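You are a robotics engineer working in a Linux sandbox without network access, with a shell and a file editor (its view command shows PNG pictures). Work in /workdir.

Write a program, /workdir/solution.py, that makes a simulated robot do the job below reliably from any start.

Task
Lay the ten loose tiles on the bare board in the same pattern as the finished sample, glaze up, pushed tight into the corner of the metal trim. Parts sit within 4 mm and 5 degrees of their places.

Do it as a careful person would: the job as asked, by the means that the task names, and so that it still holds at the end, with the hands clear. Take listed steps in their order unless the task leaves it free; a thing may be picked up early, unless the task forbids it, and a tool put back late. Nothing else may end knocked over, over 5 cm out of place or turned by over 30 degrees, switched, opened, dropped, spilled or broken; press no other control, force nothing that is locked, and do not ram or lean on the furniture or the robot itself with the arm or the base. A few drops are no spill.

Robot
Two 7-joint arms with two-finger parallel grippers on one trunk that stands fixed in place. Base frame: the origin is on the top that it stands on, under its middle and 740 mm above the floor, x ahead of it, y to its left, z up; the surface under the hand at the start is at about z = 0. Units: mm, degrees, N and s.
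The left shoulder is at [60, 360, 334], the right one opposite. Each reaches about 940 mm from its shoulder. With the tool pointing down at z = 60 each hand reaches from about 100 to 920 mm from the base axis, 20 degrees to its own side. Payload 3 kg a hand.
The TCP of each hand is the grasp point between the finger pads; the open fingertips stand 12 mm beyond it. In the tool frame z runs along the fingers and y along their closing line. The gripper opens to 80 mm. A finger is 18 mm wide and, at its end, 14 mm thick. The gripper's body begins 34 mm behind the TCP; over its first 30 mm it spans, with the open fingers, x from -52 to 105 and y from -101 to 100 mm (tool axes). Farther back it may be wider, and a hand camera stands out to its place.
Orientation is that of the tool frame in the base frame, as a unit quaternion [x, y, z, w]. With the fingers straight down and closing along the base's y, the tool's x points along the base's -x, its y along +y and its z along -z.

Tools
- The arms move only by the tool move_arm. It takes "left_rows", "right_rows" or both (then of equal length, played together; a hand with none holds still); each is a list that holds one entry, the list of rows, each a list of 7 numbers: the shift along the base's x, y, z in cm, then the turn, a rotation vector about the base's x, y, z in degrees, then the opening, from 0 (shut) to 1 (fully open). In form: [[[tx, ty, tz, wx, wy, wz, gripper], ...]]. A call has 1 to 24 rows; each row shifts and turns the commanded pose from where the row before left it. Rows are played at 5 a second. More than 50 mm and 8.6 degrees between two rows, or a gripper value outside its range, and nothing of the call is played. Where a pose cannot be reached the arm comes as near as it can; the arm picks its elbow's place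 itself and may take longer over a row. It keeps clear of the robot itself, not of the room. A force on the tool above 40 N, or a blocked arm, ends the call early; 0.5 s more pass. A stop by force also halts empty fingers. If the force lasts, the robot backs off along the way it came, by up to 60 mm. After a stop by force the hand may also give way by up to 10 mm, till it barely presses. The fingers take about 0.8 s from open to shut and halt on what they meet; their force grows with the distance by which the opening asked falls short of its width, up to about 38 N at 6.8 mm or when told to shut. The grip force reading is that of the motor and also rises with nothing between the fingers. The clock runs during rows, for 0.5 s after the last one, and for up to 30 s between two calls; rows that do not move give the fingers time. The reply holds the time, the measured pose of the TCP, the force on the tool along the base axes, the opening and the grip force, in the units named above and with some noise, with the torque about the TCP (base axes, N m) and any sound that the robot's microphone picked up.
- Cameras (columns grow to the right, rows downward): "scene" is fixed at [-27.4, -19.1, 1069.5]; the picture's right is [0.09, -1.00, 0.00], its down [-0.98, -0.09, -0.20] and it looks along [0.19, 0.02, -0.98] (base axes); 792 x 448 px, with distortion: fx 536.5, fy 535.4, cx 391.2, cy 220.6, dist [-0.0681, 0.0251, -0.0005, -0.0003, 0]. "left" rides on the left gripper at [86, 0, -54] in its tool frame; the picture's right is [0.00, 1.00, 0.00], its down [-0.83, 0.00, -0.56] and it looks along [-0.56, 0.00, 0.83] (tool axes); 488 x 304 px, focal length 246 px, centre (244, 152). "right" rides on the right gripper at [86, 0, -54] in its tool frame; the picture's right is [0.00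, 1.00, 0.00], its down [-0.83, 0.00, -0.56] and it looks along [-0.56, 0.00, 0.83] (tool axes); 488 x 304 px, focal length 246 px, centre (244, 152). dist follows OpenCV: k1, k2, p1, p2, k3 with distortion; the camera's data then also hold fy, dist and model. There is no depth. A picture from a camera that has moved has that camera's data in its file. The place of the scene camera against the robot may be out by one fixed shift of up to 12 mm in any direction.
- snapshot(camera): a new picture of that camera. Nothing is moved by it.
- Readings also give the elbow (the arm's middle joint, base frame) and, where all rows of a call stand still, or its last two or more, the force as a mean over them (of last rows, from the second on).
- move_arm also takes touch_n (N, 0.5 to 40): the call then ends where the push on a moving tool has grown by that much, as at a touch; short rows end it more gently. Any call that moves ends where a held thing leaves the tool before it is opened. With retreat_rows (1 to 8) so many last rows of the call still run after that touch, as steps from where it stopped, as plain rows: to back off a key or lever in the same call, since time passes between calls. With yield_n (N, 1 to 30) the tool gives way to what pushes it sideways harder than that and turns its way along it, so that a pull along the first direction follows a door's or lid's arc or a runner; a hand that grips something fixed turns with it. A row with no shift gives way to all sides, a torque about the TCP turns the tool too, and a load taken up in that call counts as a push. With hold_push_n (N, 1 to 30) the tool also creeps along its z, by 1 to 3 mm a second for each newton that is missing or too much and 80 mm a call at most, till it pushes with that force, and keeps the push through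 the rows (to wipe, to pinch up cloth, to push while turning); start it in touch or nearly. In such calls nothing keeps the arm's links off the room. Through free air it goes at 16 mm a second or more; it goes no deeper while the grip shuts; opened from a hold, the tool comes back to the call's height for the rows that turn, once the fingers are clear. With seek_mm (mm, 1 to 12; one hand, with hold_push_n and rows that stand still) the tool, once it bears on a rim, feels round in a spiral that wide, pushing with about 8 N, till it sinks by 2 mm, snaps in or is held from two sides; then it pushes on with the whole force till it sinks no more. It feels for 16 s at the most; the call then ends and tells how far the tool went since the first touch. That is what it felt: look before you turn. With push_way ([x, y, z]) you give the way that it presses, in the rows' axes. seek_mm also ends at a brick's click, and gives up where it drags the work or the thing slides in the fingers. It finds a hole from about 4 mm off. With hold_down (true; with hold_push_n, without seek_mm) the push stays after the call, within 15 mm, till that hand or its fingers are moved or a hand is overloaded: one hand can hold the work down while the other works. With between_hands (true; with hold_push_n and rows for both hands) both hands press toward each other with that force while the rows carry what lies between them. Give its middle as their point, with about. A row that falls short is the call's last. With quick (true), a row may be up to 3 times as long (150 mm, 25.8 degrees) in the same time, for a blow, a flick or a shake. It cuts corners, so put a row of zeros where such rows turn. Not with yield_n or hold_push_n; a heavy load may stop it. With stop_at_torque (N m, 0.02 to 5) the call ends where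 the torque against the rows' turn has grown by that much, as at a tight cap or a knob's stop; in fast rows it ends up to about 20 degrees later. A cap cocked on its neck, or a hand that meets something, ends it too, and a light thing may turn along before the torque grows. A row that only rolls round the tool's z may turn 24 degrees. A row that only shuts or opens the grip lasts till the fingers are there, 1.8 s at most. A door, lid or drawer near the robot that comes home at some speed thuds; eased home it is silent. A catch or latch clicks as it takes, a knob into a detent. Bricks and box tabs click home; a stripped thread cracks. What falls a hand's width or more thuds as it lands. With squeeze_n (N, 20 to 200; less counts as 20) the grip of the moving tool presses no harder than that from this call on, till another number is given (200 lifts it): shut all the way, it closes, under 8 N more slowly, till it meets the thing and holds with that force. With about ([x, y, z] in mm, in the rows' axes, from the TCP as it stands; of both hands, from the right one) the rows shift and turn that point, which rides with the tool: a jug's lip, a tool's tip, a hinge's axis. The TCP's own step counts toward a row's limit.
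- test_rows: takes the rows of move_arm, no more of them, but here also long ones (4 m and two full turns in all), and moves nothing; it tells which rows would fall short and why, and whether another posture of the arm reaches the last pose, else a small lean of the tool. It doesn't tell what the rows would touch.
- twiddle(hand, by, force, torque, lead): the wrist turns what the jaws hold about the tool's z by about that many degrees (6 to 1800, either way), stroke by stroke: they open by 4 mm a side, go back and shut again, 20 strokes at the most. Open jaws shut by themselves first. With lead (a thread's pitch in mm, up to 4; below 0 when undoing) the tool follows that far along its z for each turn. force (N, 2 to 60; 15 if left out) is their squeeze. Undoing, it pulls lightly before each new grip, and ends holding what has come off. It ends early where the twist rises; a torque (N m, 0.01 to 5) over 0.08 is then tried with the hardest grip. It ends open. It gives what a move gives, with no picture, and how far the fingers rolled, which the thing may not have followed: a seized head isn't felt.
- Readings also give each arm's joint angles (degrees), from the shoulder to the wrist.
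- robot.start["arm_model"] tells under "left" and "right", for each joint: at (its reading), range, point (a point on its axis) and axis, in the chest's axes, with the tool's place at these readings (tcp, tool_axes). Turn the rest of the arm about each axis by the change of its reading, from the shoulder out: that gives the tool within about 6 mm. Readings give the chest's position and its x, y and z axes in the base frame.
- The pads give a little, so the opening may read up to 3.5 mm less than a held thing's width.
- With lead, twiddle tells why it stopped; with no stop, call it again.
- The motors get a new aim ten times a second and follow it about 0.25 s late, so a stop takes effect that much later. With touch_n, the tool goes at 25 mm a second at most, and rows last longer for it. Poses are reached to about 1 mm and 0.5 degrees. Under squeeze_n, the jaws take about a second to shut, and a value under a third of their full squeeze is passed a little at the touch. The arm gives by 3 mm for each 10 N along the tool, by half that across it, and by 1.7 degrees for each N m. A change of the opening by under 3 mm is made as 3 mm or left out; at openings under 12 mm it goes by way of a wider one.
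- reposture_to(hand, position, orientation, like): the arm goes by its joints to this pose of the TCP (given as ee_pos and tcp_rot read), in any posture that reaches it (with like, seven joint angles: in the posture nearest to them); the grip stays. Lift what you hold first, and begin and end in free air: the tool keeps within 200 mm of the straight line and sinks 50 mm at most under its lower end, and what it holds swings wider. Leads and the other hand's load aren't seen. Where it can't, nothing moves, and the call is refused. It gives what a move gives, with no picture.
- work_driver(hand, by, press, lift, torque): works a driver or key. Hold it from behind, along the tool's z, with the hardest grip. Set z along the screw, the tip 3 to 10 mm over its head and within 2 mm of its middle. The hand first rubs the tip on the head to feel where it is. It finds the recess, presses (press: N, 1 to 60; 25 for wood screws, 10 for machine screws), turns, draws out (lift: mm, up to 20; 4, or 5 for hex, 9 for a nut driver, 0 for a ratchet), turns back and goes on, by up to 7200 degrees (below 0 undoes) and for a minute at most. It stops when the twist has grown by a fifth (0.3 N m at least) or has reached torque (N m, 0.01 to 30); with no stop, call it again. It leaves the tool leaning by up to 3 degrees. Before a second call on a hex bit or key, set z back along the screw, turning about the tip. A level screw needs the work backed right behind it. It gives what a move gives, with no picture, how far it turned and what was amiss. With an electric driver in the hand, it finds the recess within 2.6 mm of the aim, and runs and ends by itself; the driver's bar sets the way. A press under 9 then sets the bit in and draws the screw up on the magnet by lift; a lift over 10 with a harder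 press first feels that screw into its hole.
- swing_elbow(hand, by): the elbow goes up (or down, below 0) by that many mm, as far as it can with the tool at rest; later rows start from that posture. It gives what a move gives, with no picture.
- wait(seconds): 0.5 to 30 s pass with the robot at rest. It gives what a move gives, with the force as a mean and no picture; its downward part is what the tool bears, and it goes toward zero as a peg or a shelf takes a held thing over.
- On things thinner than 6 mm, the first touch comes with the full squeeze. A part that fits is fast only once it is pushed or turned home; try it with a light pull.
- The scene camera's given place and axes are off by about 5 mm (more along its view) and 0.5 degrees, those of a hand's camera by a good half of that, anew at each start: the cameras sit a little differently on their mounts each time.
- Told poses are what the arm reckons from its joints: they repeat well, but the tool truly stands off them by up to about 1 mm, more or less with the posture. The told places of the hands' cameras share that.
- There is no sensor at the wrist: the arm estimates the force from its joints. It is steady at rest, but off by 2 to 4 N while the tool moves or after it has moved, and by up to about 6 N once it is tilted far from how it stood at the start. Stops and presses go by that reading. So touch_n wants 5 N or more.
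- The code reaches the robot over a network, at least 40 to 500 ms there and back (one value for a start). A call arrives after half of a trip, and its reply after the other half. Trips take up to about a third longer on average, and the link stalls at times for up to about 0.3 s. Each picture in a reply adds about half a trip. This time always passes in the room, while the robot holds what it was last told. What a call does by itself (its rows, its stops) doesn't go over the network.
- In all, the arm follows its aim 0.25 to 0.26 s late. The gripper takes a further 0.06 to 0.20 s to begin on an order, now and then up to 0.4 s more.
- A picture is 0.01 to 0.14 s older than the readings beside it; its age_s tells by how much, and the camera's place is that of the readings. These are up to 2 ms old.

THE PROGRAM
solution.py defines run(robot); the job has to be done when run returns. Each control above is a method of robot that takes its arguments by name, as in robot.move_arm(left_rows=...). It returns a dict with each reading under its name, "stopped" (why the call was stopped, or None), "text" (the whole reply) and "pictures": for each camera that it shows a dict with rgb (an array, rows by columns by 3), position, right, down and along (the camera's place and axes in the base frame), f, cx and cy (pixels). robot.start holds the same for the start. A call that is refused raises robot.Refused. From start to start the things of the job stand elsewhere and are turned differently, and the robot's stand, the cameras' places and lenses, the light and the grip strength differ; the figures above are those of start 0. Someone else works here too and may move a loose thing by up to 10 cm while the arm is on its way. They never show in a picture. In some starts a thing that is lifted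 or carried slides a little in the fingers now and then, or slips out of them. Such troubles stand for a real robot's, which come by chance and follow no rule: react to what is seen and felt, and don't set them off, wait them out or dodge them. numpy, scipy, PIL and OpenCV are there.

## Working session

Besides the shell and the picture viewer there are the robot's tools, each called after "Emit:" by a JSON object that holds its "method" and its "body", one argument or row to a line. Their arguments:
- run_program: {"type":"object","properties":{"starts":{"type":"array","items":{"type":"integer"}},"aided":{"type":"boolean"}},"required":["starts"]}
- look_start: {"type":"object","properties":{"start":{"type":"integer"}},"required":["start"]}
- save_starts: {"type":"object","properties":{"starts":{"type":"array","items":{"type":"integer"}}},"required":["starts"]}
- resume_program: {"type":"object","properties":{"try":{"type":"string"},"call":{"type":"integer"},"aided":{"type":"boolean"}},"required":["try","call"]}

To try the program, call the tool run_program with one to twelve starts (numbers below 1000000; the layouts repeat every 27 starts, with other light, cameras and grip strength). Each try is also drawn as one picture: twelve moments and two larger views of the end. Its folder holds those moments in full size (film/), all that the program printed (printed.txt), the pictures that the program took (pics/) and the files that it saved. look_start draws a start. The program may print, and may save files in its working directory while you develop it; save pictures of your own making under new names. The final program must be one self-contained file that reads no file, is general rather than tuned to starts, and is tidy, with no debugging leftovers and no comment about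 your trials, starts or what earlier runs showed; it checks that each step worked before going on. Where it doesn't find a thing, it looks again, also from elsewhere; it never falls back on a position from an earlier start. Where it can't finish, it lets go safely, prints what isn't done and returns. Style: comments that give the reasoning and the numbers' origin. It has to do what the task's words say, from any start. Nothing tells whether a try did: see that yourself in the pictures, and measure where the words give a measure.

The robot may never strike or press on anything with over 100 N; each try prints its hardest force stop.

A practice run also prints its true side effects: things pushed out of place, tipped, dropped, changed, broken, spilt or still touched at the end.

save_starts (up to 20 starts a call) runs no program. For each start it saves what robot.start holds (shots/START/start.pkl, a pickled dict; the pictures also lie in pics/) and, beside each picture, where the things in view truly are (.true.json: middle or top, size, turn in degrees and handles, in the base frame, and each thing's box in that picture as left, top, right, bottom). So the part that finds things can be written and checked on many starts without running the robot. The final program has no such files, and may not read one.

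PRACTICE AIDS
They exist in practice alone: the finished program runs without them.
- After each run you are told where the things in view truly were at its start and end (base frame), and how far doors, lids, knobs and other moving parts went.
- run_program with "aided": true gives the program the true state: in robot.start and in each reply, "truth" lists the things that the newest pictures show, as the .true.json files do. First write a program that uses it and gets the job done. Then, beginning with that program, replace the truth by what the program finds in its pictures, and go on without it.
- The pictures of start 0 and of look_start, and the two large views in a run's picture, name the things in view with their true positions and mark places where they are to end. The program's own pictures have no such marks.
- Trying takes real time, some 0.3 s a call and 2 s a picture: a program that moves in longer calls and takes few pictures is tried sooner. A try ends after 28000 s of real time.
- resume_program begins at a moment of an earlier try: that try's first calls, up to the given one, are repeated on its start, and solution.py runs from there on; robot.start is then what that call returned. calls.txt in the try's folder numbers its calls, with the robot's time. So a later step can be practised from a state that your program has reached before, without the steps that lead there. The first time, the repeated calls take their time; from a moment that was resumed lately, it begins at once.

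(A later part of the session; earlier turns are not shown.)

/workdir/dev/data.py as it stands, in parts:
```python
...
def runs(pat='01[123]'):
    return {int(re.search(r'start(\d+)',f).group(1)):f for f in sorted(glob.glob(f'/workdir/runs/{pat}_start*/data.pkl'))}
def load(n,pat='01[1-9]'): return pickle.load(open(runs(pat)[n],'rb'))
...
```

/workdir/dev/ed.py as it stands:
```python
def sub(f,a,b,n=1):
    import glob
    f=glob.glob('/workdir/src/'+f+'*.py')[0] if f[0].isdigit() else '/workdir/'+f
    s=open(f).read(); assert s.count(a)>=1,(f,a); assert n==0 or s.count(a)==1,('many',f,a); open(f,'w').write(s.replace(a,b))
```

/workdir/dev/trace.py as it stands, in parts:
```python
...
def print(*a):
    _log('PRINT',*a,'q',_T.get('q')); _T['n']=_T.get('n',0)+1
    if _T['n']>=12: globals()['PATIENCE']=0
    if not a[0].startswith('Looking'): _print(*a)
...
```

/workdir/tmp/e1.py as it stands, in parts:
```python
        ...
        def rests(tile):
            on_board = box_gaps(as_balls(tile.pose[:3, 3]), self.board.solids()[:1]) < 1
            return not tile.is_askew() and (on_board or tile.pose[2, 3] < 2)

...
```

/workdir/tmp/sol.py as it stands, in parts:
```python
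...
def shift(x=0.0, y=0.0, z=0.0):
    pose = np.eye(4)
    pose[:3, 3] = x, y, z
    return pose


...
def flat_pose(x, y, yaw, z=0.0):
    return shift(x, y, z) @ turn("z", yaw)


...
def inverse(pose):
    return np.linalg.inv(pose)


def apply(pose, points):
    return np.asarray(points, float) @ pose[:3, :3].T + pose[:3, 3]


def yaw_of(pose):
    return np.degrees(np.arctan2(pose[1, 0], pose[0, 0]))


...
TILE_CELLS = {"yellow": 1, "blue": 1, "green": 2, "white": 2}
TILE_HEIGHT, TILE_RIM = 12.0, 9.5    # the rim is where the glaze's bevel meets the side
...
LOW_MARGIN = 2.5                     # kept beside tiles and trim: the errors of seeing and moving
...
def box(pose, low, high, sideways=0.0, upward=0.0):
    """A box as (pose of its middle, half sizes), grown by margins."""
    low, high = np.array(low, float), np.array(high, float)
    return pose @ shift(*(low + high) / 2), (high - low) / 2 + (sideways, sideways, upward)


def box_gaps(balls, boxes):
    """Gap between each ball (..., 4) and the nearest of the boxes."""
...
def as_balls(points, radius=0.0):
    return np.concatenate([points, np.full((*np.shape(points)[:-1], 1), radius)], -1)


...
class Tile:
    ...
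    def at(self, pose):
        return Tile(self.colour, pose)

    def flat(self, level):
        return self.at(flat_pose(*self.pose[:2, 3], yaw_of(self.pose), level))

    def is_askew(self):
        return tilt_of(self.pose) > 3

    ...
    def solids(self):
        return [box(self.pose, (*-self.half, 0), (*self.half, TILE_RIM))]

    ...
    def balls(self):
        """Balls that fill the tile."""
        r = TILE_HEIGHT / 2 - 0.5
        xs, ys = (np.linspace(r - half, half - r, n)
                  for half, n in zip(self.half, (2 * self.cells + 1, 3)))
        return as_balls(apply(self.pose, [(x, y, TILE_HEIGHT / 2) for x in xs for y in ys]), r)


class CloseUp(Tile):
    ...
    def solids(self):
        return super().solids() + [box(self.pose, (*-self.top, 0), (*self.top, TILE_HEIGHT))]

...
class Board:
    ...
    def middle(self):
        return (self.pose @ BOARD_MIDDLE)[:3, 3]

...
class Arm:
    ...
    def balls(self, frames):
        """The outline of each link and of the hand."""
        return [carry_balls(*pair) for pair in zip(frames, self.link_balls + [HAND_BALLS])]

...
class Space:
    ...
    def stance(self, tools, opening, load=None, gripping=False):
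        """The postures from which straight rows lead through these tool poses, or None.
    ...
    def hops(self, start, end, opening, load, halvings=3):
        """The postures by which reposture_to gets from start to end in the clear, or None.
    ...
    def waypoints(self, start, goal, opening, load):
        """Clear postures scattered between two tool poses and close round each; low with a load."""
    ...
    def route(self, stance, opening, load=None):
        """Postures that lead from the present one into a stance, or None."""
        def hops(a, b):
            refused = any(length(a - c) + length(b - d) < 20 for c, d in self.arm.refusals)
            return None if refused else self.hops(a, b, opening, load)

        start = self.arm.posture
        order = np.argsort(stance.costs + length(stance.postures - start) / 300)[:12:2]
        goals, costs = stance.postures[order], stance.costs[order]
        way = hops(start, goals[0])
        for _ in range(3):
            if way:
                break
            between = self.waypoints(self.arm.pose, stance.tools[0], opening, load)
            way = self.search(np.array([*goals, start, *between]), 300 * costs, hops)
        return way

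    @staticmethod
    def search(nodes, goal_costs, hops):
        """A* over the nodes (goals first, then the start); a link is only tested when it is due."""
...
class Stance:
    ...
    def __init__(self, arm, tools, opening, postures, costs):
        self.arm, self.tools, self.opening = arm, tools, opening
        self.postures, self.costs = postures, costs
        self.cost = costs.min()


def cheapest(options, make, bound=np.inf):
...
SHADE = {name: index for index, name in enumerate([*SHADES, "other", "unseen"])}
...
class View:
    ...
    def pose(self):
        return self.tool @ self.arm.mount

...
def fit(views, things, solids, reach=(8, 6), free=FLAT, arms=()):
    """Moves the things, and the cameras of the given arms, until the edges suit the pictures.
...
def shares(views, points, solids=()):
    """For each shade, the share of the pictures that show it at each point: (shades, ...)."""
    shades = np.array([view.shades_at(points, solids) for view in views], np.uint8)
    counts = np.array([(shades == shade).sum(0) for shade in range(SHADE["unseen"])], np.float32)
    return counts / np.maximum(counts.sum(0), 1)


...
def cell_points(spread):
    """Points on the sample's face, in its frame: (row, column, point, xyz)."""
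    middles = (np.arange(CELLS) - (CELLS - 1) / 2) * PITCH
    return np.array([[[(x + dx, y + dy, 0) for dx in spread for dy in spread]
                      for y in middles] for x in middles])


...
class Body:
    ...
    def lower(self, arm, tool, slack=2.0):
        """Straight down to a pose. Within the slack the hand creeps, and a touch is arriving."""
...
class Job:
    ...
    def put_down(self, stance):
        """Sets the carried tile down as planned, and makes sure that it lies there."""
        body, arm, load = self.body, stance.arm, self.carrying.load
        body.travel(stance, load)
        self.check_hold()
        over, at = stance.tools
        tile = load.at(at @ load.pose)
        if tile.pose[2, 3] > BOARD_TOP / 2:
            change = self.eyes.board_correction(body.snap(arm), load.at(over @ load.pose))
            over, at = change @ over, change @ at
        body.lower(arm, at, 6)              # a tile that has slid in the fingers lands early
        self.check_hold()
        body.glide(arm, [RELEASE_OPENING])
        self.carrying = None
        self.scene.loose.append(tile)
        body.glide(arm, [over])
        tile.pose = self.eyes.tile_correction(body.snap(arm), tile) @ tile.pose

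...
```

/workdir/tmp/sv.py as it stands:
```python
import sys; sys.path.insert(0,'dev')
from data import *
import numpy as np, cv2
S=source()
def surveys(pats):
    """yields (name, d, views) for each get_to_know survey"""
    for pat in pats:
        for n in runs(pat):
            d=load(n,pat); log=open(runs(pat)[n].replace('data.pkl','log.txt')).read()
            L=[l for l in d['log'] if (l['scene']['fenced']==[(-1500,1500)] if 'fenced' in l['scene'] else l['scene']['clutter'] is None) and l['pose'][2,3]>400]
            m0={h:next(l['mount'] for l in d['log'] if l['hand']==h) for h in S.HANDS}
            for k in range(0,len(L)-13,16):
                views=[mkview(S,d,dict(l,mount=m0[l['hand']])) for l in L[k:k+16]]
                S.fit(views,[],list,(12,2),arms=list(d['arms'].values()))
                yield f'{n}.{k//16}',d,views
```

```bash
cd /workdir && python3 - <<'EOF'
import sys; sys.path.insert(0,'dev')
from ed import sub
sub('10','''    def boxes(self, margin=LOW_MARGIN):
        return [box(self.pose, (*-self.half, 0), (*self.half, TILE_HEIGHT), margin)]
''','''    def rests(self, boxes):
        """Whether it lies flat on the table, or on these boxes with support round its middle."""
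        below = self.at(shift(z=-TILE_RIM)).balls()[:, :3]
        held = below[box_gaps(as_balls(apply(self.pose, below)), boxes) < 1, :2]
        balanced = len(held) > 0 and (held.min(0) * held.max(0) < 1).all()
        return not self.is_askew() and (self.pose[2, 3] < 2 or balanced)

    def boxes(self, margin=LOW_MARGIN):
        return [box(self.pose, (*-self.half, 0), (*self.half, TILE_HEIGHT), margin)]
''')
sub('10','''        return [tile for tile in self.loose if not self.bears(tile)]

    def bears(self, tile):
        on_board = box_gaps(as_balls(tile.pose[:3, 3]), self.board.solids()[:1]) < 1
        return not tile.is_askew() and (on_board or tile.pose[2, 3] < 2)
''','''        return [tile for tile in self.loose if not self.bears(tile)]

    def bears(self, tile):
        return tile.rests(self.board.solids()[:1])
''')
sub('45','''    found = fit(views, [tile], lambda: solids)[0]
    if box_gaps(tile.flat(0).balls(), solids + scene.clutter).min() > 4:
        return found * (tile.pose[2, 3] < 2)
''','''    found = fit(views, [tile], lambda: solids)[0] * tile.rests(solids + scene.clutter)
    if box_gaps(tile.flat(0).balls(), solids + scene.clutter).min() > 4:
        return found
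''')
sub('45','''def find_easel(views):''','''def glazes(views, points):
    """The shares of the four glazes alone. On the sample, which lies in shade, white looks grey."""
    seen = shares(views, points)
    seen[SHADE["white"]] += seen[SHADE["grey"]]
    return seen[:len(TILE_CELLS)]


def find_easel(views):''')
sub('45','''        glazed = shares(views, np.array([apply(each, points) for each in tries]))[:len(TILE_CELLS)]
''','''        glazed = glazes(views, np.array([apply(each, points) for each in tries]))
''')
sub('45','''    glazed = shares(views, apply(face, cell_points([-14, 0, 14])))[:len(TILE_CELLS)].mean(-1)''','''    glazed = glazes(views, apply(face, cell_points([-14, 0, 14]))).mean(-1)''')
EOF
cat > tmp/k5.py <<'EOF'
import sys; sys.path.insert(0,'tmp')
from sv import *
np.set_printoptions(precision=2,suppress=True,linewidth=200)
G=S.glazes
for name,d,views in surveys(sys.argv[1:]):
    t=[t for t in d['things'] if 'sample' in t['name']]
    if not t: continue
    t=t[0]; P=S.flat_pose(*t['centre'][:2],t['yaw']+90); r=[]
    for g in (lambda v,p:S.shares(v,p)[:4],G):
        S.glazes=g
        try: e=S.find_easel(views)
        except S.Trouble: r.append('fail'); continue
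        D=S.inverse(P)@e.pose; face=e.pose@S.FACE_ON_EASEL
        o=np.sort(g(views,S.apply(face,S.cell_points([-14,0,14]))).mean(-1),0)
        r.append(np.r_[D[:2,3],S.yaw_of(D),o[-1].min(),(o[-1]-o[-2]).min()].round(1))
    print(name,*r,flush=True)
EOF
(python3 tmp/k5.py 019 017 > tmp/a.txt 2>&1 & python3 tmp/k5.py 018 015 016 > tmp/b.txt 2>&1; wait); cat tmp/a.txt tmp/b.txt | cut -c1-260
```

```text
147.0 [-0.1  1.1  0.   0.8  0.8] [-0.1  1.1  0.   0.8  0.8]
162.0 [ 0.  -1.   0.   0.9  0.9] [ 0. -1.  0.  1.  1.]
162.1 [ 0.   0.5 -0.8  0.7  0.7] [ 0.  -1.  -0.8  0.9  0.9]
162.2 [0.  0.5 0.  0.6 0.6] [ 0.  -1.   0.8  1.   0.9]
162.3 [0.  0.5 0.  0.9 0.9] [ 0.  -1.   0.   0.9  0.9]
163.0 [-0.   0.   0.2  0.8  0.8] [ 0.  -1.5 -0.5  0.8  0.8]
166.0 [-0.4 -0.5  0.5  0.9  0.9] [-0.5  0.5  0.2  0.9  0.9]
169.0 [-0.1 -1.3 -0.   0.9  0.9] [-0.1 -2.8 -0.   0.9  0.9]
182.0 [-1.3 -1.8  1.7  0.2  0.2] [-1.3 -1.8  1.7  0.8  0.8]
182.1 [-1.5 -1.   1.   0.7  0.7] [ 0.1 -2.5  1.   0.7  0.7]
135.0 [1.5 0.5 0.  0.7 0.7] [1.5 0.5 0.  0.9 0.9]
136.0 [-1.5 -1.5 -0.5  0.7  0.7] [ 0.  -1.5  0.2  0.9  0.9]
138.0 [1.3 0.6 0.2 0.7 0.7] [1.3 0.6 0.2 0.8 0.8]
147.0 [-0.1  1.1  0.   0.8  0.8] [-0.1  1.1  0.   0.8  0.8]
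135.0 [1.5 0.5 0.  0.7 0.7] [1.5 0.5 0.  0.9 0.9]
137.0 [-1.  -3.  -0.8  0.7  0.7] [ 0.5 -1.5  0.8  0.9  0.8]
138.0 [1.3 0.6 0.2 0.8 0.8] [1.3 0.6 1.  0.8 0.8]
147.0 [-0.1  1.1  0.   0.8  0.8] [-0.1  1.1  0.   0.8  0.8]
```

```bash
cd /workdir && python3 - <<'EOF'
import sys; sys.path.insert(0,'dev')
from ed import sub
sub('30','''        way = hops(start, goals[0])
        for _ in range(3):
            if way:
                break
            between = self.waypoints(self.arm.pose, stance.tools[0], opening, load)
            way = self.search(np.array([*goals, start, *between]), 300 * costs, hops)
        return way
''','''        between = stance.way
        for _ in range(4):
            way = self.search(np.array([*goals, start, *between]), 300 * costs, hops)
            if way:
                stance.way = way
                break
            between = self.waypoints(self.arm.pose, stance.tools[0], opening, load)
        return way
''')
sub('30','''        self.cost = costs.min()
''','''        self.cost = costs.min()
        self.way = []                       # the last route that was found into it
''')
sub('70','body.lower(arm, at, 6) ','body.lower(arm, at, 9) ')
sys.path.insert(0,'tmp')
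from k1 import *
d=load(163,'019')
prev=None
for l in d['log']:
    t=[(t['centre'],t['yaw'],t['tilt']) for t in l['truth'] if 'sample' in t['name']]
    if t!=prev: print(l['tag'],t)
    prev=t
print([t for t in d['things'] if 'tile' not in t['name']])
EOF
grep -n -A3 -B8 "55 N" runs/019_start163/log.txt | head -40 | cut -c1-220
```

```text
6 []
16 [([578.0, 248.0, 127.0], -89.0, 0)]
18 []
40 [([578.0, 248.0, 127.0], -89.0, 0)]
351 []
357 [([578.0, 248.0, 127.0], -89.0, 0)]
387 []
394 [([578.0, 248.0, 127.0], -89.0, 0)]
551 [([579.0, 244.0, 127.0], -89.0, 0)]
611 []
620 [([579.0, 244.0, 127.0], -89.0, 0)]
[{'name': 'bare backer board', 'centre': [250.0, 291.0, 12.0], 'size': [226.0, 226.0, 24.0], 'yaw': 177.0, 'tilt': 0, 'foot_top_z': [0.0, 24.0]}]
168-[526 1012s] take_stock board [319.8 128.4   0.   87.    0. ] w[104 -36   0 109   0] y[439 450   0  56   0] 
169-[526 1012s] fetch yellow square tile l[438.6 449.9  12.9 -33.7   0. ]c0.1 -> l[296.3 226.3  25.6 177.    0. ]c1.8 grip -0 cost 2.7 (3s)
170-[528 1020s] tile_correction yellow square tile [0.3 0.3] -0.0 q[1.0] 
171-[528 1020s] PRINT Looking again: no clear way to carry the yellow square tile. q [1.0]
172-[537 1043s] take_stock board [319.8 128.4   0.   87.    0. ] w[104 -36   0 109   0] y[439 450   0  56   0] 
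173-[537 1043s] fetch yellow square tile l[439.4 450.9  14.8  56.2  15. ]c0.1 -> l[297.6 226.2  27.5  -3.   15. ]c0.9 grip 1 cost 3.1 (4s)
174-[539 1053s] tile_correction yellow square tile [0.  0.3] 0.1 q[0.8] 
175-[541 1056s] lower [439.5 451.2  14.8] off [ 0.1  0.2 -0.1] dF [ 0.9  1.2 -1.3]
176:[544 1060s] reposture_to | stops so far: 1, the hardest at 55 N stopped (left hand): the force on the tool passed its limit at 55 N (the readings are from after the stop); the commanded pose is now the measured one
177:[544 1060s] PRINT Looking again: stopped (left hand): the force on the tool passed its limit at 55 N (the readings are from after the stop); the commanded pose is now the measured one. q [0.8]
178:[547 1063s] move_arm | stops so far: 1, the hardest at 55 N stopped in row 2 (left hand): the force on the tool changed by as much as was asked
179-[547 1063s] lower [431.8 414.6  14.8] off [ 0.3  0.5 40. ] dF [-0.2  0.   2. ]
180-[557 1083s] take_stock board [319.8 128.4   0.   87.    0. ] w[104 -36   0 109   0] y[431 413   0  49   0] b[293  50  13  87   0] b[242  53  13  87   0] g[270 102  13 177   0] g[324 152  13 177   0] g[378 200  13 177
181-[557 1083s] fetch yellow square tile l[431.1 413.4  12.9 -40.6   0. ]c0.3 -> l[296.3 226.3  25.6 177.    0. ]c1.8 grip -0 cost 2.9 (3s)
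```

```bash
cd /workdir && cat > tmp/k6.py <<'EOF'
import sys; sys.path.insert(0,'dev')
from data import *
import numpy as np
# things that jumped between two pictures while no hand was low
for pat in sys.argv[1:]:
  for n in runs(pat):
    d=load(n,pat); last={}; 
    if not d.get('things'): continue
    seen=[(t['name'],np.array(t['centre'])) for t in d['things']]
    for l in d['log']:
        for t in l.get('truth') or []:
            if 'tile' in t['name'] and 'sample' not in t['name']: continue
            c=np.array(t['centre']); p=last.get(t['name'])
            if p is not None and np.linalg.norm(c-p[0])>12: print(pat,n,l['tag'],t['name'],p[0],c,p[1],t['yaw'],l['pose'][:3,3].round())
            last[t['name']]=c,t['yaw']
EOF
python3 tmp/k6.py 011 012 013 014 015 016 017 018 019 | cut -c1-160
```

```text
012 109 hover valve actuator [ 270. -305.   28.] [ 340. -370.   28.] -90.0 -90.0 [472. -39.  59.]
012 109 hover valve actuator [ 340. -370.   28.] [ 270. -305.   28.] -90.0 -90.0 [328.  26.  59.]
012 113 hover valve actuator [ 270. -205.   28.] [ 340. -270.   28.] -90.0 -90.0 [462.  50.  59.]
012 113 hover valve actuator [ 340. -270.   28.] [ 270. -205.   28.] -90.0 -90.0 [138.  53.  59.]
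012 113 hover valve actuator [ 270. -205.   28.] [ 250. -290.   28.] -90.0 -90.0 [138.  53.  59.]
012 113 hover valve actuator [ 250. -290.   28.] [ 340. -270.   28.] -90.0 -90.0 [138.  53.  59.]
012 113 hover valve actuator [ 340. -270.   28.] [ 270. -205.   28.] -90.0 -90.0 [327. 168.  59.]
012 113 hover valve actuator [ 270. -205.   28.] [ 340. -270.   28.] -90.0 -90.0 [327. 168.  59.]
012 114 hover valve actuator [ 270. -605.   28.] [ 250. -690.   28.] -90.0 -90.0 [ 397. -354.   60.]
012 114 hover valve actuator [ 250. -690.   28.] [ 270. -605.   28.] -90.0 -90.0 [ 296. -342.   59.]
012 114 hover valve actuator [ 270. -605.   28.] [ 250. -690.   28.] -90.0 -90.0 [ 296. -342.   59.]
012 114 hover valve actuator [ 250. -690.   28.] [ 270. -605.   28.] -90.0 -90.0 [ 383. -242.   59.]
012 114 hover valve actuator [ 270. -605.   28.] [ 340. -670.   28.] -90.0 -90.0 [ 341. -467.   59.]
012 114 hover valve actuator [ 340. -670.   28.] [ 250. -690.   28.] -90.0 -90.0 [ 341. -467.   59.]
012 118 hover valve actuator [ 270. -205.   28.] [ 340. -270.   28.] -90.0 -90.0 [323. -57.  59.]
012 118 hover valve actuator [ 340. -270.   28.] [ 250. -290.   28.] -90.0 -90.0 [323. -57.  59.]
012 118 hover valve actuator [ 250. -290.   28.] [ 270. -205.   28.] -90.0 -90.0 [232.  87.  59.]
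012 118 hover valve actuator [ 270. -205.   28.] [ 340. -270.   28.] -90.0 -90.0 [232.  87.  59.]
012 118 hover valve actuator [ 340. -270.   28.] [ 250. -290.   28.] -90.0 -90.0 [232.  87.  59.]
012 118 hover valve actuator [ 250. -290.   28.] [ 270. -205.   28.] -90.0 -90.0 [257. 204.  60.]
013 120 hover valve actuator [ 270. -705.   28.] [ 340. -770.   28.] -90.0 -90.0 [ 487. -374.   59.]
013 120 hover valve actuator [ 340. -770.   28.] [ 270. -705.   28.] -90.0 -90.0 [ 304. -409.   59.]
013 120 hover valve actuator [ 270. -705.   28.] [ 340. -770.   28.] -90.0 -90.0 [ 304. -409.   59.]
013 120 hover valve actuator [ 340. -770.   28.] [ 270. -705.   28.] -90.0 -90.0 [ 170. -520.   59.]
013 120 hover valve actuator [ 270. -705.   28.] [ 340. -770.   28.] -90.0 -90.0 [ 170. -520.   59.]
013 120 hover valve actuator [ 340. -770.   28.] [ 270. -705.   28.] -90.0 -90.0 [ 346. -284.   59.]
013 122 hover valve actuator [ 270. -405.   28.] [ 340. -470.   28.] -90.0 -90.0 [ 408. -261.   59.]
013 122 hover valve actuator [ 340. -470.   28.] [ 250. -490.   28.] -90.0 -90.0 [ 408. -261.   59.]
013 122 hover valve actuator [ 250. -490.   28.] [ 270. -405.   28.] -90.0 -90.0 [350. -85.  59.]
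013 122 hover valve actuator [ 270. -405.   28.] [ 340. -470.   28.] -90.0 -90.0 [350. -85.  59.]
013 122 hover valve actuator [ 340. -470.   28.] [ 270. -405.   28.] -90.0 -90.0 [ 205. -243.   59.]
013 122 hover valve actuator [ 270. -405.   28.] [ 250. -490.   28.] -90.0 -90.0 [ 205. -243.   59.]
013 122 hover valve actuator [ 250. -490.   28.] [ 340. -470.   28.] -90.0 -90.0 [ 205. -243.   59.]
013 123 hover valve actuator [ 270. -705.   28.] [ 340. -770.   28.] -90.0 -90.0 [ 354. -403.   59.]
013 123 hover valve actuator [ 340. -770.   28.] [ 250. -790.   28.] -90.0 -90.0 [ 354. -403.   59.]
013 123 hover valve actuator [ 250. -790.   28.] [ 270. -705.   28.] -90.0 -90.0 [ 501. -379.   59.]
013 123 hover valve actuator [ 270. -705.   28.] [ 340. -770.   28.] -90.0 -90.0 [ 501. -379.   59.]
013 123 hover valve actuator [ 340. -770.   28.] [ 270. -705.   28.] -90.0 -90.0 [ 241. -302.   59.]
013 123 hover valve actuator [ 270. -705.   28.] [ 250. -790.   28.] -90.0 -90.0 [ 200. -560.   59.]
013 123 hover valve actuator [ 250. -790.   28.] [ 340. -770.   28.] -90.0 -90.0 [ 200. -560.   59.]
013 124 hover valve actuator [ 270. -105.   28.] [ 340. -170.   28.] -90.0 -90.0 [516. 228.  59.]
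013 124 hover valve actuator [ 340. -170.   28.] [ 270. -105.   28.] -90.0 -90.0 [272. 199.  59.]
013 124 hover valve actuator [ 270. -105.   28.] [ 340. -170.   28.] -90.0 -90.0 [272. 199.  59.]
013 124 hover valve actuator [ 340. -170.   28.] [ 250. -190.   28.] -90.0 -90.0 [272. 199.  59.]
013 124 hover valve actuator [ 250. -190.   28.] [ 270. -105.   28.] -90.0 -90.0 [123. 191.  58.]
013 124 hover valve actuator [ 270. -105.   28.] [ 250. -190.   28.] -90.0 -90.0 [123. 191.  58.]
013 124 hover valve actuator [ 250. -190.   28.] [ 340. -170.   28.] -90.0 -90.0 [123. 191.  58.]
013 124 hover valve actuator [ 340. -170.   28.] [ 270. -105.   28.] -90.0 -90.0 [371. 278.  59.]
013 124 hover valve actuator [ 270. -105.   28.] [ 340. -170.   28.] -90.0 -90.0 [428.  63.  59.]
013 124 hover valve actuator [ 340. -170.   28.] [ 250. -190.   28.] -90.0 -90.0 [428.  63.  59.]
013 128 hover valve actuator [ 270. -505.   28.] [ 340. -570.   28.] -90.0 -90.0 [ 527. -218.   59.]
013 128 hover valve actuator [ 340. -570.   28.] [ 270. -505.   28.] -90.0 -90.0 [ 379. -110.   59.]
013 128 hover valve actuator [ 270. -505.   28.] [ 250. -590.   28.] -90.0 -90.0 [ 189. -174.   58.]
013 128 hover valve actuator [ 250. -590.   28.] [ 340. -570.   28.] -90.0 -90.0 [ 189. -174.   58.]
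013 128 hover valve actuator [ 340. -570.   28.] [ 270. -505.   28.] -90.0 -90.0 [207. -98.  59.]
013 129 hover valve actuator [ 270. -105.   28.] [ 250. -190.   28.] -90.0 -90.0 [167.  26.  59.]
013 129 hover valve actuator [ 250. -190.   28.] [ 340. -170.   28.] -90.0 -90.0 [167.  26.  59.]
013 129 hover valve actuator [ 340. -170.   28.] [ 270. -105.   28.] -90.0 -90.0 [248. 282.  59.]
013 129 hover valve actuator [ 270. -105.   28.] [ 340. -170.   28.] -90.0 -90.0 [446. 168.  59.]
013 131 hover valve actuator [ 270. -205.   28.] [ 250. -290.   28.] -90.0 -90.0 [222. -58.  59.]
013 131 hover valve actuator [ 250. -290.   28.] [ 340. -270.   28.] -90.0 -90.0 [222. -58.  59.]
013 131 hover valve actuator [ 340. -270.   28.] [ 270. -205.   28.] -90.0 -90.0 [429. 203.  59.]
013 131 hover valve actuator [ 270. -205.   28.] [ 340. -270.   28.] -90.0 -90.0 [389.  53.  59.]
013 131 hover valve actuator [ 340. -270.   28.] [ 250. -290.   28.] -90.0 -90.0 [389.  53.  59.]
013 131 hover valve actuator [ 250. -290.   28.] [ 270. -205.   28.] -90.0 -90.0 [225. 190.  59.]
013 131 hover valve actuator [ 270. -205.   28.] [ 340. -270.   28.] -90.0 -90.0 [229.  74.  59.]
013 131 hover valve actuator [ 340. -270.   28.] [ 250. -290.   28.] -90.0 -90.0 [229.  74.  59.]
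014 147 92 valve actuator [ 270. -705.   28.] [ 340. -770.   28.] -90.0 -90.0 [ 486. -374.   58.]
014 147 94 valve actuator [ 340. -770.   28.] [ 270. -705.   28.] -90.0 -90.0 [ 484. -390.  216.]
014 147 94 valve actuator [ 270. -705.   28.] [ 340. -770.   28.] -90.0 -90.0 [ 484. -390.  216.]
014 147 96 valve actuator [ 340. -770.   28.] [ 270. -705.   28.] -90.0 -90.0 [ 502. -377.  215.]
014 147 215 valve actuator [ 270. -705.   28.] [ 340. -770.   28.] -90.0 -90.0 [ 566. -392.   59.]
014 147 230 valve actuator [ 340. -770.   28.] [ 270. -705.   28.] -90.0 -90.0 [ 566. -392.   58.]
014 147 230 valve actuator [ 270. -705.   28.] [ 340. -770.   28.] -90.0 -90.0 [ 566. -392.   58.]
015 135 427 bare backer board [ 284. -122.   12.] [300. -62.  12.] -90.0 -97.0 [187. -93.  61.]
015 138 174 valve actuator [ 270. -705.   28.] [ 340. -770.   28.] -90.0 -90.0 [ 311. -429.   59.]
015 138 174 valve actuator [ 340. -770.   28.] [ 250. -790.   28.] -90.0 -90.0 [ 311. -429.   59.]
015 138 182 valve actuator [ 250. -790.   28.] [ 270. -705.   28.] -90.0 -90.0 [ 311. -429.   59.]
015 138 182 valve actuator [ 270. -705.   28.] [ 340. -770.   28.] -90.0 -90.0 [ 311. -429.   59.]
015 138 182 valve actuator [ 340. -770.   28.] [ 250. -790.   28.] -90.0 -90.0 [ 311. -429.   59.]
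015 138 187 valve actuator [ 250. -790.   28.] [ 270. -705.   28.] -90.0 -90.0 [ 284. -505.  179.]
015 138 187 valve actuator [ 270. -705.   28.] [ 340. -770.   28.] -90.0 -90.0 [ 284. -505.  179.]
015 138 187 valve actuator [ 340. -770.   28.] [ 250. -790.   28.] -90.0 -90.0 [ 284. -505.  179.]
015 138 189 valve actuator [ 250. -790.   28.] [ 270. -705.   28.] -90.0 -90.0 [ 356. -385.  204.]
015 138 189 valve actuator [ 270. -705.   28.] [ 340. -770.   28.] -90.0 -90.0 [ 356. -385.  204.]
015 138 197 valve actuator [ 340. -770.   28.] [ 270. -705.   28.] -90.0 -90.0 [ 320. -360.  215.]
015 138 204 valve actuator [ 270. -705.   28.] [ 340. -770.   28.] -90.0 -90.0 [ 314. -428.   61.]
015 138 204 valve actuator [ 340. -770.   28.] [ 250. -790.   28.] -90.0 -90.0 [ 314. -428.   61.]
015 138 296 valve actuator [ 250. -790.   28.] [ 270. -705.   28.] -90.0 -90.0 [ 497. -489.  216.]
015 138 296 valve actuator [ 270. -705.   28.] [ 340. -770.   28.] -90.0 -90.0 [ 497. -489.  216.]
015 138 302 valve actuator [ 340. -770.   28.] [ 270. -705.   28.] -90.0 -90.0 [ 482. -472.  216.]
015 138 302 valve actuator [ 270. -705.   28.] [ 340. -770.   28.] -90.0 -90.0 [ 482. -472.  216.]
015 138 302 valve actuator [ 340. -770.   28.] [ 250. -790.   28.] -90.0 -90.0 [ 482. -472.  216.]
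015 138 318 valve actuator [ 250. -790.   28.] [ 270. -705.   28.] -90.0 -90.0 [ 497. -489.  216.]
015 138 318 valve actuator [ 270. -705.   28.] [ 340. -770.   28.] -90.0 -90.0 [ 497. -489.  216.]
015 138 324 valve actuator [ 340. -770.   28.] [ 270. -705.   28.] -90.0 -90.0 [ 481. -473.  216.]
015 138 324 valve actuator [ 270. -705.   28.] [ 340. -770.   28.] -90.0 -90.0 [ 481. -473.  216.]
015 138 324 valve actuator [ 340. -770.   28.] [ 250. -790.   28.] -90.0 -90.0 [ 481. -473.  216.]
015 138 340 valve actuator [ 250. -790.   28.] [ 270. -705.   28.] -90.0 -90.0 [ 496. -490.  216.]
015 138 340 valve actuator [ 270. -705.   28.] [ 340. -770.   28.] -90.0 -90.0 [ 496. -490.  216.]
015 138 346 valve actuator [ 340. -770.   28.] [ 270. -705.   28.] -90.0 -90.0 [ 480. -473.  216.]
015 138 346 valve actuator [ 270. -705.   28.] [ 340. -770.   28.] -90.0 -90.0 [ 480. -473.  216.]
015 138 346 valve actuator [ 340. -770.   28.] [ 250. -790.   28.] -90.0 -90.0 [ 480. -473.  216.]
015 138 362 valve actuator [ 250. -790.   28.] [ 270. -705.   28.] -90.0 -90.0 [ 496. -490.  216.]
015 138 362 valve actuator [ 270. -705.   28.] [ 340. -770.   28.] -90.0 -90.0 [ 496. -490.  216.]
015 138 368 valve actuator [ 340. -770.   28.] [ 270. -705.   28.] -90.0 -90.0 [ 480. -472.  216.]
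015 138 368 valve actuator [ 270. -705.   28.] [ 340. -770.   28.] -90.0 -90.0 [ 480. -472.  216.]
015 138 368 valve actuator [ 340. -770.   28.] [ 250. -790.   28.] -90.0 -90.0 [ 480. -472.  216.]
015 147 77 valve actuator [ 270. -705.   28.] [ 340. -770.   28.] -90.0 -90.0 [ 486. -373.   59.]
015 147 218 valve actuator [ 340. -770.   28.] [ 270. -705.   28.] -90.0 -90.0 [ 167. -521.   61.]
015 147 218 valve actuator [ 270. -705.   28.] [ 250. -790.   28.] -90.0 -90.0 [ 167. -521.   61.]
015 147 218 valve actuator [ 250. -790.   28.] [ 340. -770.   28.] -90.0 -90.0 [ 167. -521.   61.]
015 147 225 valve actuator [ 340. -770.   28.] [ 270. -705.   28.] -90.0 -90.0 [ 167. -521.   61.]
015 147 225 valve actuator [ 270. -705.   28.] [ 250. -790.   28.] -90.0 -90.0 [ 167. -521.   61.]
015 147 225 valve actuator [ 250. -790.   28.] [ 340. -770.   28.] -90.0 -90.0 [ 167. -521.   61.]
015 147 232 valve actuator [ 340. -770.   28.] [ 270. -705.   28.] -90.0 -90.0 [ 166. -593.  204.]
015 147 232 valve actuator [ 270. -705.   28.] [ 250. -790.   28.] -90.0 -90.0 [ 166. -593.  204.]
015 147 232 valve actuator [ 250. -790.   28.] [ 340. -770.   28.] -90.0 -90.0 [ 166. -593.  204.]
015 147 234 valve actuator [ 340. -770.   28.] [ 270. -705.   28.] -90.0 -90.0 [ 240. -525.  204.]
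015 147 234 valve actuator [ 270. -705.   28.] [ 340. -770.   28.] -90.0 -90.0 [ 240. -525.  204.]
015 147 234 valve actuator [ 340. -770.   28.] [ 250. -790.   28.] -90.0 -90.0 [ 240. -525.  204.]
015 147 237 valve actuator [ 250. -790.   28.] [ 270. -705.   28.] -90.0 -90.0 [  62. -579.  179.]
015 147 237 valve actuator [ 270. -705.   28.] [ 250. -790.   28.] -90.0 -90.0 [  62. -579.  179.]
015 147 237 valve actuator [ 250. -790.   28.] [ 340. -770.   28.] -90.0 -90.0 [  62. -579.  179.]
015 147 243 valve actuator [ 340. -770.   28.] [ 270. -705.   28.] -90.0 -90.0 [ 168. -520.   60.]
015 147 243 valve actuator [ 270. -705.   28.] [ 250. -790.   28.] -90.0 -90.0 [ 168. -520.   60.]
015 147 243 valve actuator [ 250. -790.   28.] [ 340. -770.   28.] -90.0 -90.0 [ 168. -520.   60.]
015 147 250 valve actuator [ 340. -770.   28.] [ 270. -705.   28.] -90.0 -90.0 [ 168. -521.   61.]
015 147 250 valve actuator [ 270. -705.   28.] [ 250. -790.   28.] -90.0 -90.0 [ 168. -521.   61.]
015 147 250 valve actuator [ 250. -790.   28.] [ 340. -770.   28.] -90.0 -90.0 [ 168. -521.   61.]
015 147 257 valve actuator [ 340. -770.   28.] [ 270. -705.   28.] -90.0 -90.0 [ 164. -592.  204.]
015 147 257 valve actuator [ 270. -705.   28.] [ 250. -790.   28.] -90.0 -90.0 [ 164. -592.  204.]
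015 147 257 valve actuator [ 250. -790.   28.] [ 340. -770.   28.] -90.0 -90.0 [ 164. -592.  204.]
015 147 259 valve actuator [ 340. -770.   28.] [ 270. -705.   28.] -90.0 -90.0 [ 238. -524.  205.]
015 147 259 valve actuator [ 270. -705.   28.] [ 340. -770.   28.] -90.0 -90.0 [ 238. -524.  205.]
015 147 259 valve actuator [ 340. -770.   28.] [ 250. -790.   28.] -90.0 -90.0 [ 238. -524.  205.]
015 147 262 valve actuator [ 250. -790.   28.] [ 270. -705.   28.] -90.0 -90.0 [  61. -578.  178.]
015 147 262 valve actuator [ 270. -705.   28.] [ 250. -790.   28.] -90.0 -90.0 [  61. -578.  178.]
015 147 262 valve actuator [ 250. -790.   28.] [ 340. -770.   28.] -90.0 -90.0 [  61. -578.  178.]
015 147 268 valve actuator [ 340. -770.   28.] [ 270. -705.   28.] -90.0 -90.0 [ 168. -520.   61.]
015 147 268 valve actuator [ 270. -705.   28.] [ 250. -790.   28.] -90.0 -90.0 [ 168. -520.   61.]
015 147 268 valve actuator [ 250. -790.   28.] [ 340. -770.   28.] -90.0 -90.0 [ 168. -520.   61.]
015 147 275 valve actuator [ 340. -770.   28.] [ 270. -705.   28.] -90.0 -90.0 [ 168. -520.   61.]
015 147 275 valve actuator [ 270. -705.   28.] [ 250. -790.   28.] -90.0 -90.0 [ 168. -520.   61.]
015 147 275 valve actuator [ 250. -790.   28.] [ 340. -770.   28.] -90.0 -90.0 [ 168. -520.   61.]
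015 147 283 valve actuator [ 340. -770.   28.] [ 270. -705.   28.] -90.0 -90.0 [ 165. -591.  204.]
015 147 283 valve actuator [ 270. -705.   28.] [ 250. -790.   28.] -90.0 -90.0 [ 165. -591.  204.]
015 147 283 valve actuator [ 250. -790.   28.] [ 340. -770.   28.] -90.0 -90.0 [ 165. -591.  204.]
015 147 285 valve actuator [ 340. -770.   28.] [ 270. -705.   28.] -90.0 -90.0 [ 239. -524.  204.]
015 147 285 valve actuator [ 270. -705.   28.] [ 340. -770.   28.] -90.0 -90.0 [ 239. -524.  204.]
015 147 285 valve actuator [ 340. -770.   28.] [ 250. -790.   28.] -90.0 -90.0 [ 239. -524.  204.]
015 147 288 valve actuator [ 250. -790.   28.] [ 270. -705.   28.] -90.0 -90.0 [  61. -577.  179.]
015 147 288 valve actuator [ 270. -705.   28.] [ 250. -790.   28.] -90.0 -90.0 [  61. -577.  179.]
015 147 288 valve actuator [ 250. -790.   28.] [ 340. -770.   28.] -90.0 -90.0 [  61. -577.  179.]
015 147 294 valve actuator [ 340. -770.   28.] [ 270. -705.   28.] -90.0 -90.0 [ 168. -520.   61.]
015 147 294 valve actuator [ 270. -705.   28.] [ 250. -790.   28.] -90.0 -90.0 [ 168. -520.   61.]
015 147 294 valve actuator [ 250. -790.   28.] [ 340. -770.   28.] -90.0 -90.0 [ 168. -520.   61.]
015 147 306 valve actuator [ 340. -770.   28.] [ 270. -705.   28.] -90.0 -90.0 [ 290. -521.  215.]
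015 147 306 valve actuator [ 270. -705.   28.] [ 340. -770.   28.] -90.0 -90.0 [ 290. -521.  215.]
015 147 306 valve actuator [ 340. -770.   28.] [ 250. -790.   28.] -90.0 -90.0 [ 290. -521.  215.]
015 147 308 valve actuator [ 250. -790.   28.] [ 270. -705.   28.] -90.0 -90.0 [ 310. -508.  215.]
015 147 308 valve actuator [ 270. -705.   28.] [ 340. -770.   28.] -90.0 -90.0 [ 310. -508.  215.]
015 147 308 valve actuator [ 340. -770.   28.] [ 250. -790.   28.] -90.0 -90.0 [ 310. -508.  215.]
015 147 310 valve actuator [ 250. -790.   28.] [ 270. -705.   28.] -90.0 -90.0 [ 332. -445.  204.]
015 147 310 valve actuator [ 270. -705.   28.] [ 340. -770.   28.] -90.0 -90.0 [ 332. -445.  204.]
015 147 310 valve actuator [ 340. -770.   28.] [ 250. -790.   28.] -90.0 -90.0 [ 332. -445.  204.]
015 147 312 valve actuator [ 250. -790.   28.] [ 270. -705.   28.] -90.0 -90.0 [ 334. -502.  212.]
015 147 312 valve actuator [ 270. -705.   28.] [ 340. -770.   28.] -90.0 -90.0 [ 334. -502.  212.]
015 147 312 valve actuator [ 340. -770.   28.] [ 250. -790.   28.] -90.0 -90.0 [ 334. -502.  212.]
015 147 315 valve actuator [ 250. -790.   28.] [ 270. -705.   28.] -90.0 -90.0 [ 296. -505.   61.]
015 147 315 valve actuator [ 270. -705.   28.] [ 340. -770.   28.] -90.0 -90.0 [ 296. -505.   61.]
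015 147 315 valve actuator [ 340. -770.   28.] [ 250. -790.   28.] -90.0 -90.0 [ 296. -505.   61.]
015 147 361 valve actuator [ 250. -790.   28.] [ 270. -705.   28.] -90.0 -90.0 [ 346. -284.   59.]
017 135 412 bare backer board [ 284. -122.   12.] [300. -63.  12.] -90.0 -97.0 [186. -92.  61.]
017 147 265 valve actuator [ 270. -705.   28.] [ 250. -790.   28.] -90.0 -90.0 [ 169. -521.   61.]
017 147 265 valve actuator [ 250. -790.   28.] [ 340. -770.   28.] -90.0 -90.0 [ 169. -521.   61.]
017 147 276 valve actuator [ 340. -770.   28.] [ 270. -705.   28.] -90.0 -90.0 [ 169. -522.   61.]
017 147 276 valve actuator [ 270. -705.   28.] [ 250. -790.   28.] -90.0 -90.0 [ 169. -522.   61.]
017 147 276 valve actuator [ 250. -790.   28.] [ 340. -770.   28.] -90.0 -90.0 [ 169. -522.   61.]
017 147 291 valve actuator [ 340. -770.   28.] [ 270. -705.   28.] -90.0 -90.0 [ 240. -524.  204.]
017 147 291 valve actuator [ 270. -705.   28.] [ 340. -770.   28.] -90.0 -90.0 [ 240. -524.  204.]
017 147 291 valve actuator [ 340. -770.   28.] [ 250. -790.   28.] -90.0 -90.0 [ 240. -524.  204.]
017 147 294 valve actuator [ 250. -790.   28.] [ 270. -705.   28.] -90.0 -90.0 [  62. -577.  178.]
017 147 294 valve actuator [ 270. -705.   28.] [ 250. -790.   28.] -90.0 -90.0 [  62. -577.  178.]
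017 147 294 valve actuator [ 250. -790.   28.] [ 340. -770.   28.] -90.0 -90.0 [  62. -577.  178.]
017 147 296 valve actuator [ 340. -770.   28.] [ 270. -705.   28.] -90.0 -90.0 [  23. -637.  205.]
017 147 296 valve actuator [ 270. -705.   28.] [ 250. -790.   28.] -90.0 -90.0 [  23. -637.  205.]
017 147 296 valve actuator [ 250. -790.   28.] [ 340. -770.   28.] -90.0 -90.0 [  23. -637.  205.]
017 147 300 valve actuator [ 340. -770.   28.] [ 270. -705.   28.] -90.0 -90.0 [ 184. -581.  179.]
017 147 300 valve actuator [ 270. -705.   28.] [ 250. -790.   28.] -90.0 -90.0 [ 184. -581.  179.]
017 147 300 valve actuator [ 250. -790.   28.] [ 340. -770.   28.] -90.0 -90.0 [ 184. -581.  179.]
017 147 303 valve actuator [ 340. -770.   28.] [ 270. -705.   28.] -90.0 -90.0 [ -60. -574.  179.]
017 147 303 valve actuator [ 270. -705.   28.] [ 250. -790.   28.] -90.0 -90.0 [ -60. -574.  179.]
017 147 305 valve actuator [ 250. -790.   28.] [ 270. -705.   28.] -90.0 -90.0 [ -63. -590.  216.]
017 147 305 valve actuator [ 270. -705.   28.] [ 250. -790.   28.] -90.0 -90.0 [ -63. -590.  216.]
017 147 307 valve actuator [ 250. -790.   28.] [ 270. -705.   28.] -90.0 -90.0 [  -0. -612.  204.]
017 147 307 valve actuator [ 270. -705.   28.] [ 250. -790.   28.] -90.0 -90.0 [  -0. -612.  204.]
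017 147 307 valve actuator [ 250. -790.   28.] [ 340. -770.   28.] -90.0 -90.0 [  -0. -612.  204.]
017 147 309 valve actuator [ 340. -770.   28.] [ 270. -705.   28.] -90.0 -90.0 [ -77. -610.  212.]
017 147 309 valve actuator [ 270. -705.   28.] [ 250. -790.   28.] -90.0 -90.0 [ -77. -610.  212.]
017 147 317 valve actuator [ 250. -790.   28.] [ 270. -705.   28.] -90.0 -90.0 [ 170. -521.   61.]
017 147 317 valve actuator [ 270. -705.   28.] [ 250. -790.   28.] -90.0 -90.0 [ 170. -521.   61.]
017 147 317 valve actuator [ 250. -790.   28.] [ 340. -770.   28.] -90.0 -90.0 [ 170. -521.   61.]
017 147 367 valve actuator [ 340. -770.   28.] [ 270. -705.   28.] -90.0 -90.0 [ 347. -283.   59.]
019 147 215 valve actuator [ 270. -705.   28.] [ 250. -790.   28.] -90.0 -90.0 [ 165. -521.   59.]
019 147 215 valve actuator [ 250. -790.   28.] [ 340. -770.   28.] -90.0 -90.0 [ 165. -521.   59.]
019 147 255 valve actuator [ 340. -770.   28.] [ 270. -705.   28.] -90.0 -90.0 [ 346. -284.   58.]
019 147 414 valve actuator [ 270. -705.   28.] [ 340. -770.   28.] -90.0 -90.0 [ 487. -373.   58.]
019 147 419 valve actuator [ 340. -770.   28.] [ 270. -705.   28.] -90.0 -90.0 [ 446. -376.  212.]
019 147 419 valve actuator [ 270. -705.   28.] [ 340. -770.   28.] -90.0 -90.0 [ 446. -376.  212.]
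019 147 421 valve actuator [ 340. -770.   28.] [ 270. -705.   28.] -90.0 -90.0 [ 491. -413.  212.]
019 147 421 valve actuator [ 270. -705.   28.] [ 340. -770.   28.] -90.0 -90.0 [ 491. -413.  212.]
019 147 425 valve actuator [ 340. -770.   28.] [ 270. -705.   28.] -90.0 -90.0 [ 487. -373.   58.]
019 147 425 valve actuator [ 270. -705.   28.] [ 340. -770.   28.] -90.0 -90.0 [ 487. -373.   58.]
019 147 430 valve actuator [ 340. -770.   28.] [ 270. -705.   28.] -90.0 -90.0 [ 446. -377.  212.]
019 147 430 valve actuator [ 270. -705.   28.] [ 340. -770.   28.] -90.0 -90.0 [ 446. -377.  212.]
019 147 432 valve actuator [ 340. -770.   28.] [ 270. -705.   28.] -90.0 -90.0 [ 490. -413.  212.]
019 147 432 valve actuator [ 270. -705.   28.] [ 340. -770.   28.] -90.0 -90.0 [ 490. -413.  212.]
019 147 436 valve actuator [ 340. -770.   28.] [ 270. -705.   28.] -90.0 -90.0 [ 487. -374.   58.]
019 147 436 valve actuator [ 270. -705.   28.] [ 340. -770.   28.] -90.0 -90.0 [ 487. -374.   58.]
019 147 441 valve actuator [ 340. -770.   28.] [ 270. -705.   28.] -90.0 -90.0 [ 446. -377.  212.]
019 147 441 valve actuator [ 270. -705.   28.] [ 340. -770.   28.] -90.0 -90.0 [ 446. -377.  212.]
019 147 443 valve actuator [ 340. -770.   28.] [ 270. -705.   28.] -90.0 -90.0 [ 490. -414.  212.]
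019 147 443 valve actuator [ 270. -705.   28.] [ 340. -770.   28.] -90.0 -90.0 [ 490. -414.  212.]
019 147 447 valve actuator [ 340. -770.   28.] [ 270. -705.   28.] -90.0 -90.0 [ 480. -383.   58.]
019 147 447 valve actuator [ 270. -705.   28.] [ 340. -770.   28.] -90.0 -90.0 [ 480. -383.   58.]
019 147 452 valve actuator [ 340. -770.   28.] [ 270. -705.   28.] -90.0 -90.0 [ 439. -386.  212.]
019 147 452 valve actuator [ 270. -705.   28.] [ 340. -770.   28.] -90.0 -90.0 [ 439. -386.  212.]
019 147 454 valve actuator [ 340. -770.   28.] [ 270. -705.   28.] -90.0 -90.0 [ 483. -423.  212.]
019 147 454 valve actuator [ 270. -705.   28.] [ 340. -770.   28.] -90.0 -90.0 [ 483. -423.  212.]
019 147 456 valve actuator [ 340. -770.   28.] [ 270. -705.   28.] -90.0 -90.0 [ 520. -380.  213.]
019 147 458 valve actuator [ 270. -705.   28.] [ 340. -770.   28.] -90.0 -90.0 [ 478. -366.   58.]
019 147 463 valve actuator [ 340. -770.   28.] [ 270. -705.   28.] -90.0 -90.0 [ 437. -369.  212.]
019 147 465 valve actuator [ 270. -705.   28.] [ 340. -770.   28.] -90.0 -90.0 [ 481. -406.  212.]
019 147 469 valve actuator [ 340. -770.   28.] [ 270. -705.   28.] -90.0 -90.0 [ 478. -366.   58.]
019 147 469 valve actuator [ 270. -705.   28.] [ 340. -770.   28.] -90.0 -90.0 [ 478. -366.   58.]
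019 147 474 valve actuator [ 340. -770.   28.] [ 270. -705.   28.] -90.0 -90.0 [ 437. -369.  212.]
019 147 476 valve actuator [ 270. -705.   28.] [ 340. -770.   28.] -90.0 -90.0 [ 481. -406.  212.]
019 147 480 valve actuator [ 340. -770.   28.] [ 270. -705.   28.] -90.0 -90.0 [ 497. -382.   60.]
019 147 480 valve actuator [ 270. -705.   28.] [ 340. -770.   28.] -90.0 -90.0 [ 497. -382.   60.]
019 147 521 valve actuator [ 340. -770.   28.] [ 270. -705.   28.] -90.0 -90.0 [ 306. -408.   61.]
019 147 521 valve actuator [ 270. -705.   28.] [ 340. -770.   28.] -90.0 -90.0 [ 306. -408.   61.]
019 147 521 valve actuator [ 340. -770.   28.] [ 250. -790.   28.] -90.0 -90.0 [ 306. -408.   61.]
019 163 71 valve actuator [ 250. -390.   28.] [ 270. -305.   28.] -90.0 -90.0 [ 340. -120.   58.]
019 163 71 valve actuator [ 270. -305.   28.] [ 250. -390.   28.] -90.0 -90.0 [ 340. -120.   58.]
019 163 93 valve actuator [ 250. -390.   28.] [ 270. -305.   28.] -90.0 -90.0 [ 533. -121.   60.]
019 163 93 valve actuator [ 270. -305.   28.] [ 250. -390.   28.] -90.0 -90.0 [ 533. -121.   60.]
019 163 123 bare backer board [250. 291.  12.] [328. 287.  12.] 177.0 177.0 [348. 284. 213.]
019 163 134 bare backer board [328. 287.  12.] [324. 209.  12.] 177.0 177.0 [326. 225. 213.]
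019 163 136 valve actuator [ 250. -390.   28.] [ 270. -305.   28.] -90.0 -90.0 [319. 118.  72.]
019 163 145 bare backer board [324. 209.  12.] [320. 129.  12.] 177.0 177.0 [323. 144. 213.]
019 163 181 valve actuator [ 270. -305.   28.] [ 250. -390.   28.] -90.0 -90.0 [472. -38.  58.]
019 163 187 valve actuator [ 250. -390.   28.] [ 270. -305.   28.] -90.0 -90.0 [377. 129.  58.]
019 163 285 valve actuator [ 270. -305.   28.] [ 250. -390.   28.] -90.0 -90.0 [ 520. -120.   58.]
019 163 654 bare backer board [320. 129.  12.] [325. 205.  12.] 177.0 177.0 [327. 225. 213.]
019 163 665 bare backer board [325. 205.  12.] [330. 284.  12.] 177.0 177.0 [332. 304. 213.]
019 166 135 valve actuator [ 270. -705.   28.] [ 340. -770.   28.] -90.0 -90.0 [ 312. -514.   60.]
019 166 204 valve actuator [ 340. -770.   28.] [ 270. -705.   28.] -90.0 -90.0 [ 419. -402.   61.]
019 166 204 valve actuator [ 270. -705.   28.] [ 340. -770.   28.] -90.0 -90.0 [ 419. -402.   61.]
019 166 239 valve actuator [ 340. -770.   28.] [ 270. -705.   28.] -90.0 -90.0 [ 306. -321.   58.]
019 166 405 valve actuator [ 270. -705.   28.] [ 340. -770.   28.] -90.0 -90.0 [ 231. -423.   60.]
019 169 66 bare backer board [329. -13.  12.] [308. -13.  12.] 0.0 0.0 [320. -11. 215.]
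019 169 479 valve actuator [ 270. -605.   28.] [ 340. -670.   28.] -90.0 -90.0 [ 299. -343.  194.]
019 169 479 valve actuator [ 340. -670.   28.] [ 250. -690.   28.] -90.0 -90.0 [ 299. -343.  194.]
019 169 483 valve actuator [ 250. -690.   28.] [ 270. -605.   28.] -90.0 -90.0 [ 285. -362.  204.]
019 169 495 valve actuator [ 270. -605.   28.] [ 340. -670.   28.] -90.0 -90.0 [ 250. -425.   60.]
019 169 495 valve actuator [ 340. -670.   28.] [ 250. -690.   28.] -90.0 -90.0 [ 250. -425.   60.]
019 169 536 bare backer board [307. -13.  12.] [325. -12.  12.] 0.0 0.0 [315. -16. 218.]
019 182 93 valve actuator [ 270. -505.   28.] [ 340. -570.   28.] -90.0 -90.0 [ 527. -218.   58.]
019 182 157 valve actuator [ 340. -570.   28.] [ 270. -505.   28.] -90.0 -90.0 [ 379. -110.   58.]
019 182 192 valve actuator [ 270. -505.   28.] [ 250. -590.   28.] -90.0 -90.0 [ 189. -175.   58.]
019 182 192 valve actuator [ 250. -590.   28.] [ 340. -570.   28.] -90.0 -90.0 [ 189. -175.   58.]
019 182 275 valve actuator [ 340. -570.   28.] [ 270. -505.   28.] -90.0 -90.0 [206. -99.  58.]
019 182 422 valve actuator [ 270. -505.   28.] [ 340. -570.   28.] -90.0 -90.0 [ 255. -234.  212.]
019 182 422 valve actuator [ 340. -570.   28.] [ 250. -590.   28.] -90.0 -90.0 [ 255. -234.  212.]
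019 182 425 valve actuator [ 250. -590.   28.] [ 270. -505.   28.] -90.0 -90.0 [ 270. -280.  216.]
019 182 425 valve actuator [ 270. -505.   28.] [ 340. -570.   28.] -90.0 -90.0 [ 270. -280.  216.]
019 182 425 valve actuator [ 340. -570.   28.] [ 250. -590.   28.] -90.0 -90.0 [ 270. -280.  216.]
019 182 427 valve actuator [ 250. -590.   28.] [ 270. -505.   28.] -90.0 -90.0 [ 260. -264.  216.]
019 182 427 valve actuator [ 270. -505.   28.] [ 340. -570.   28.] -90.0 -90.0 [ 260. -264.  216.]
019 182 427 valve actuator [ 340. -570.   28.] [ 250. -590.   28.] -90.0 -90.0 [ 260. -264.  216.]
019 182 429 valve actuator [ 250. -590.   28.] [ 270. -505.   28.] -90.0 -90.0 [ 300. -275.  212.]
019 182 429 valve actuator [ 270. -505.   28.] [ 340. -570.   28.] -90.0 -90.0 [ 300. -275.  212.]
019 182 429 valve actuator [ 340. -570.   28.] [ 250. -590.   28.] -90.0 -90.0 [ 300. -275.  212.]
019 182 432 valve actuator [ 250. -590.   28.] [ 270. -505.   28.] -90.0 -90.0 [ 256. -276.   58.]
019 182 432 valve actuator [ 270. -505.   28.] [ 340. -570.   28.] -90.0 -90.0 [ 256. -276.   58.]
019 182 432 valve actuator [ 340. -570.   28.] [ 250. -590.   28.] -90.0 -90.0 [ 256. -276.   58.]
```

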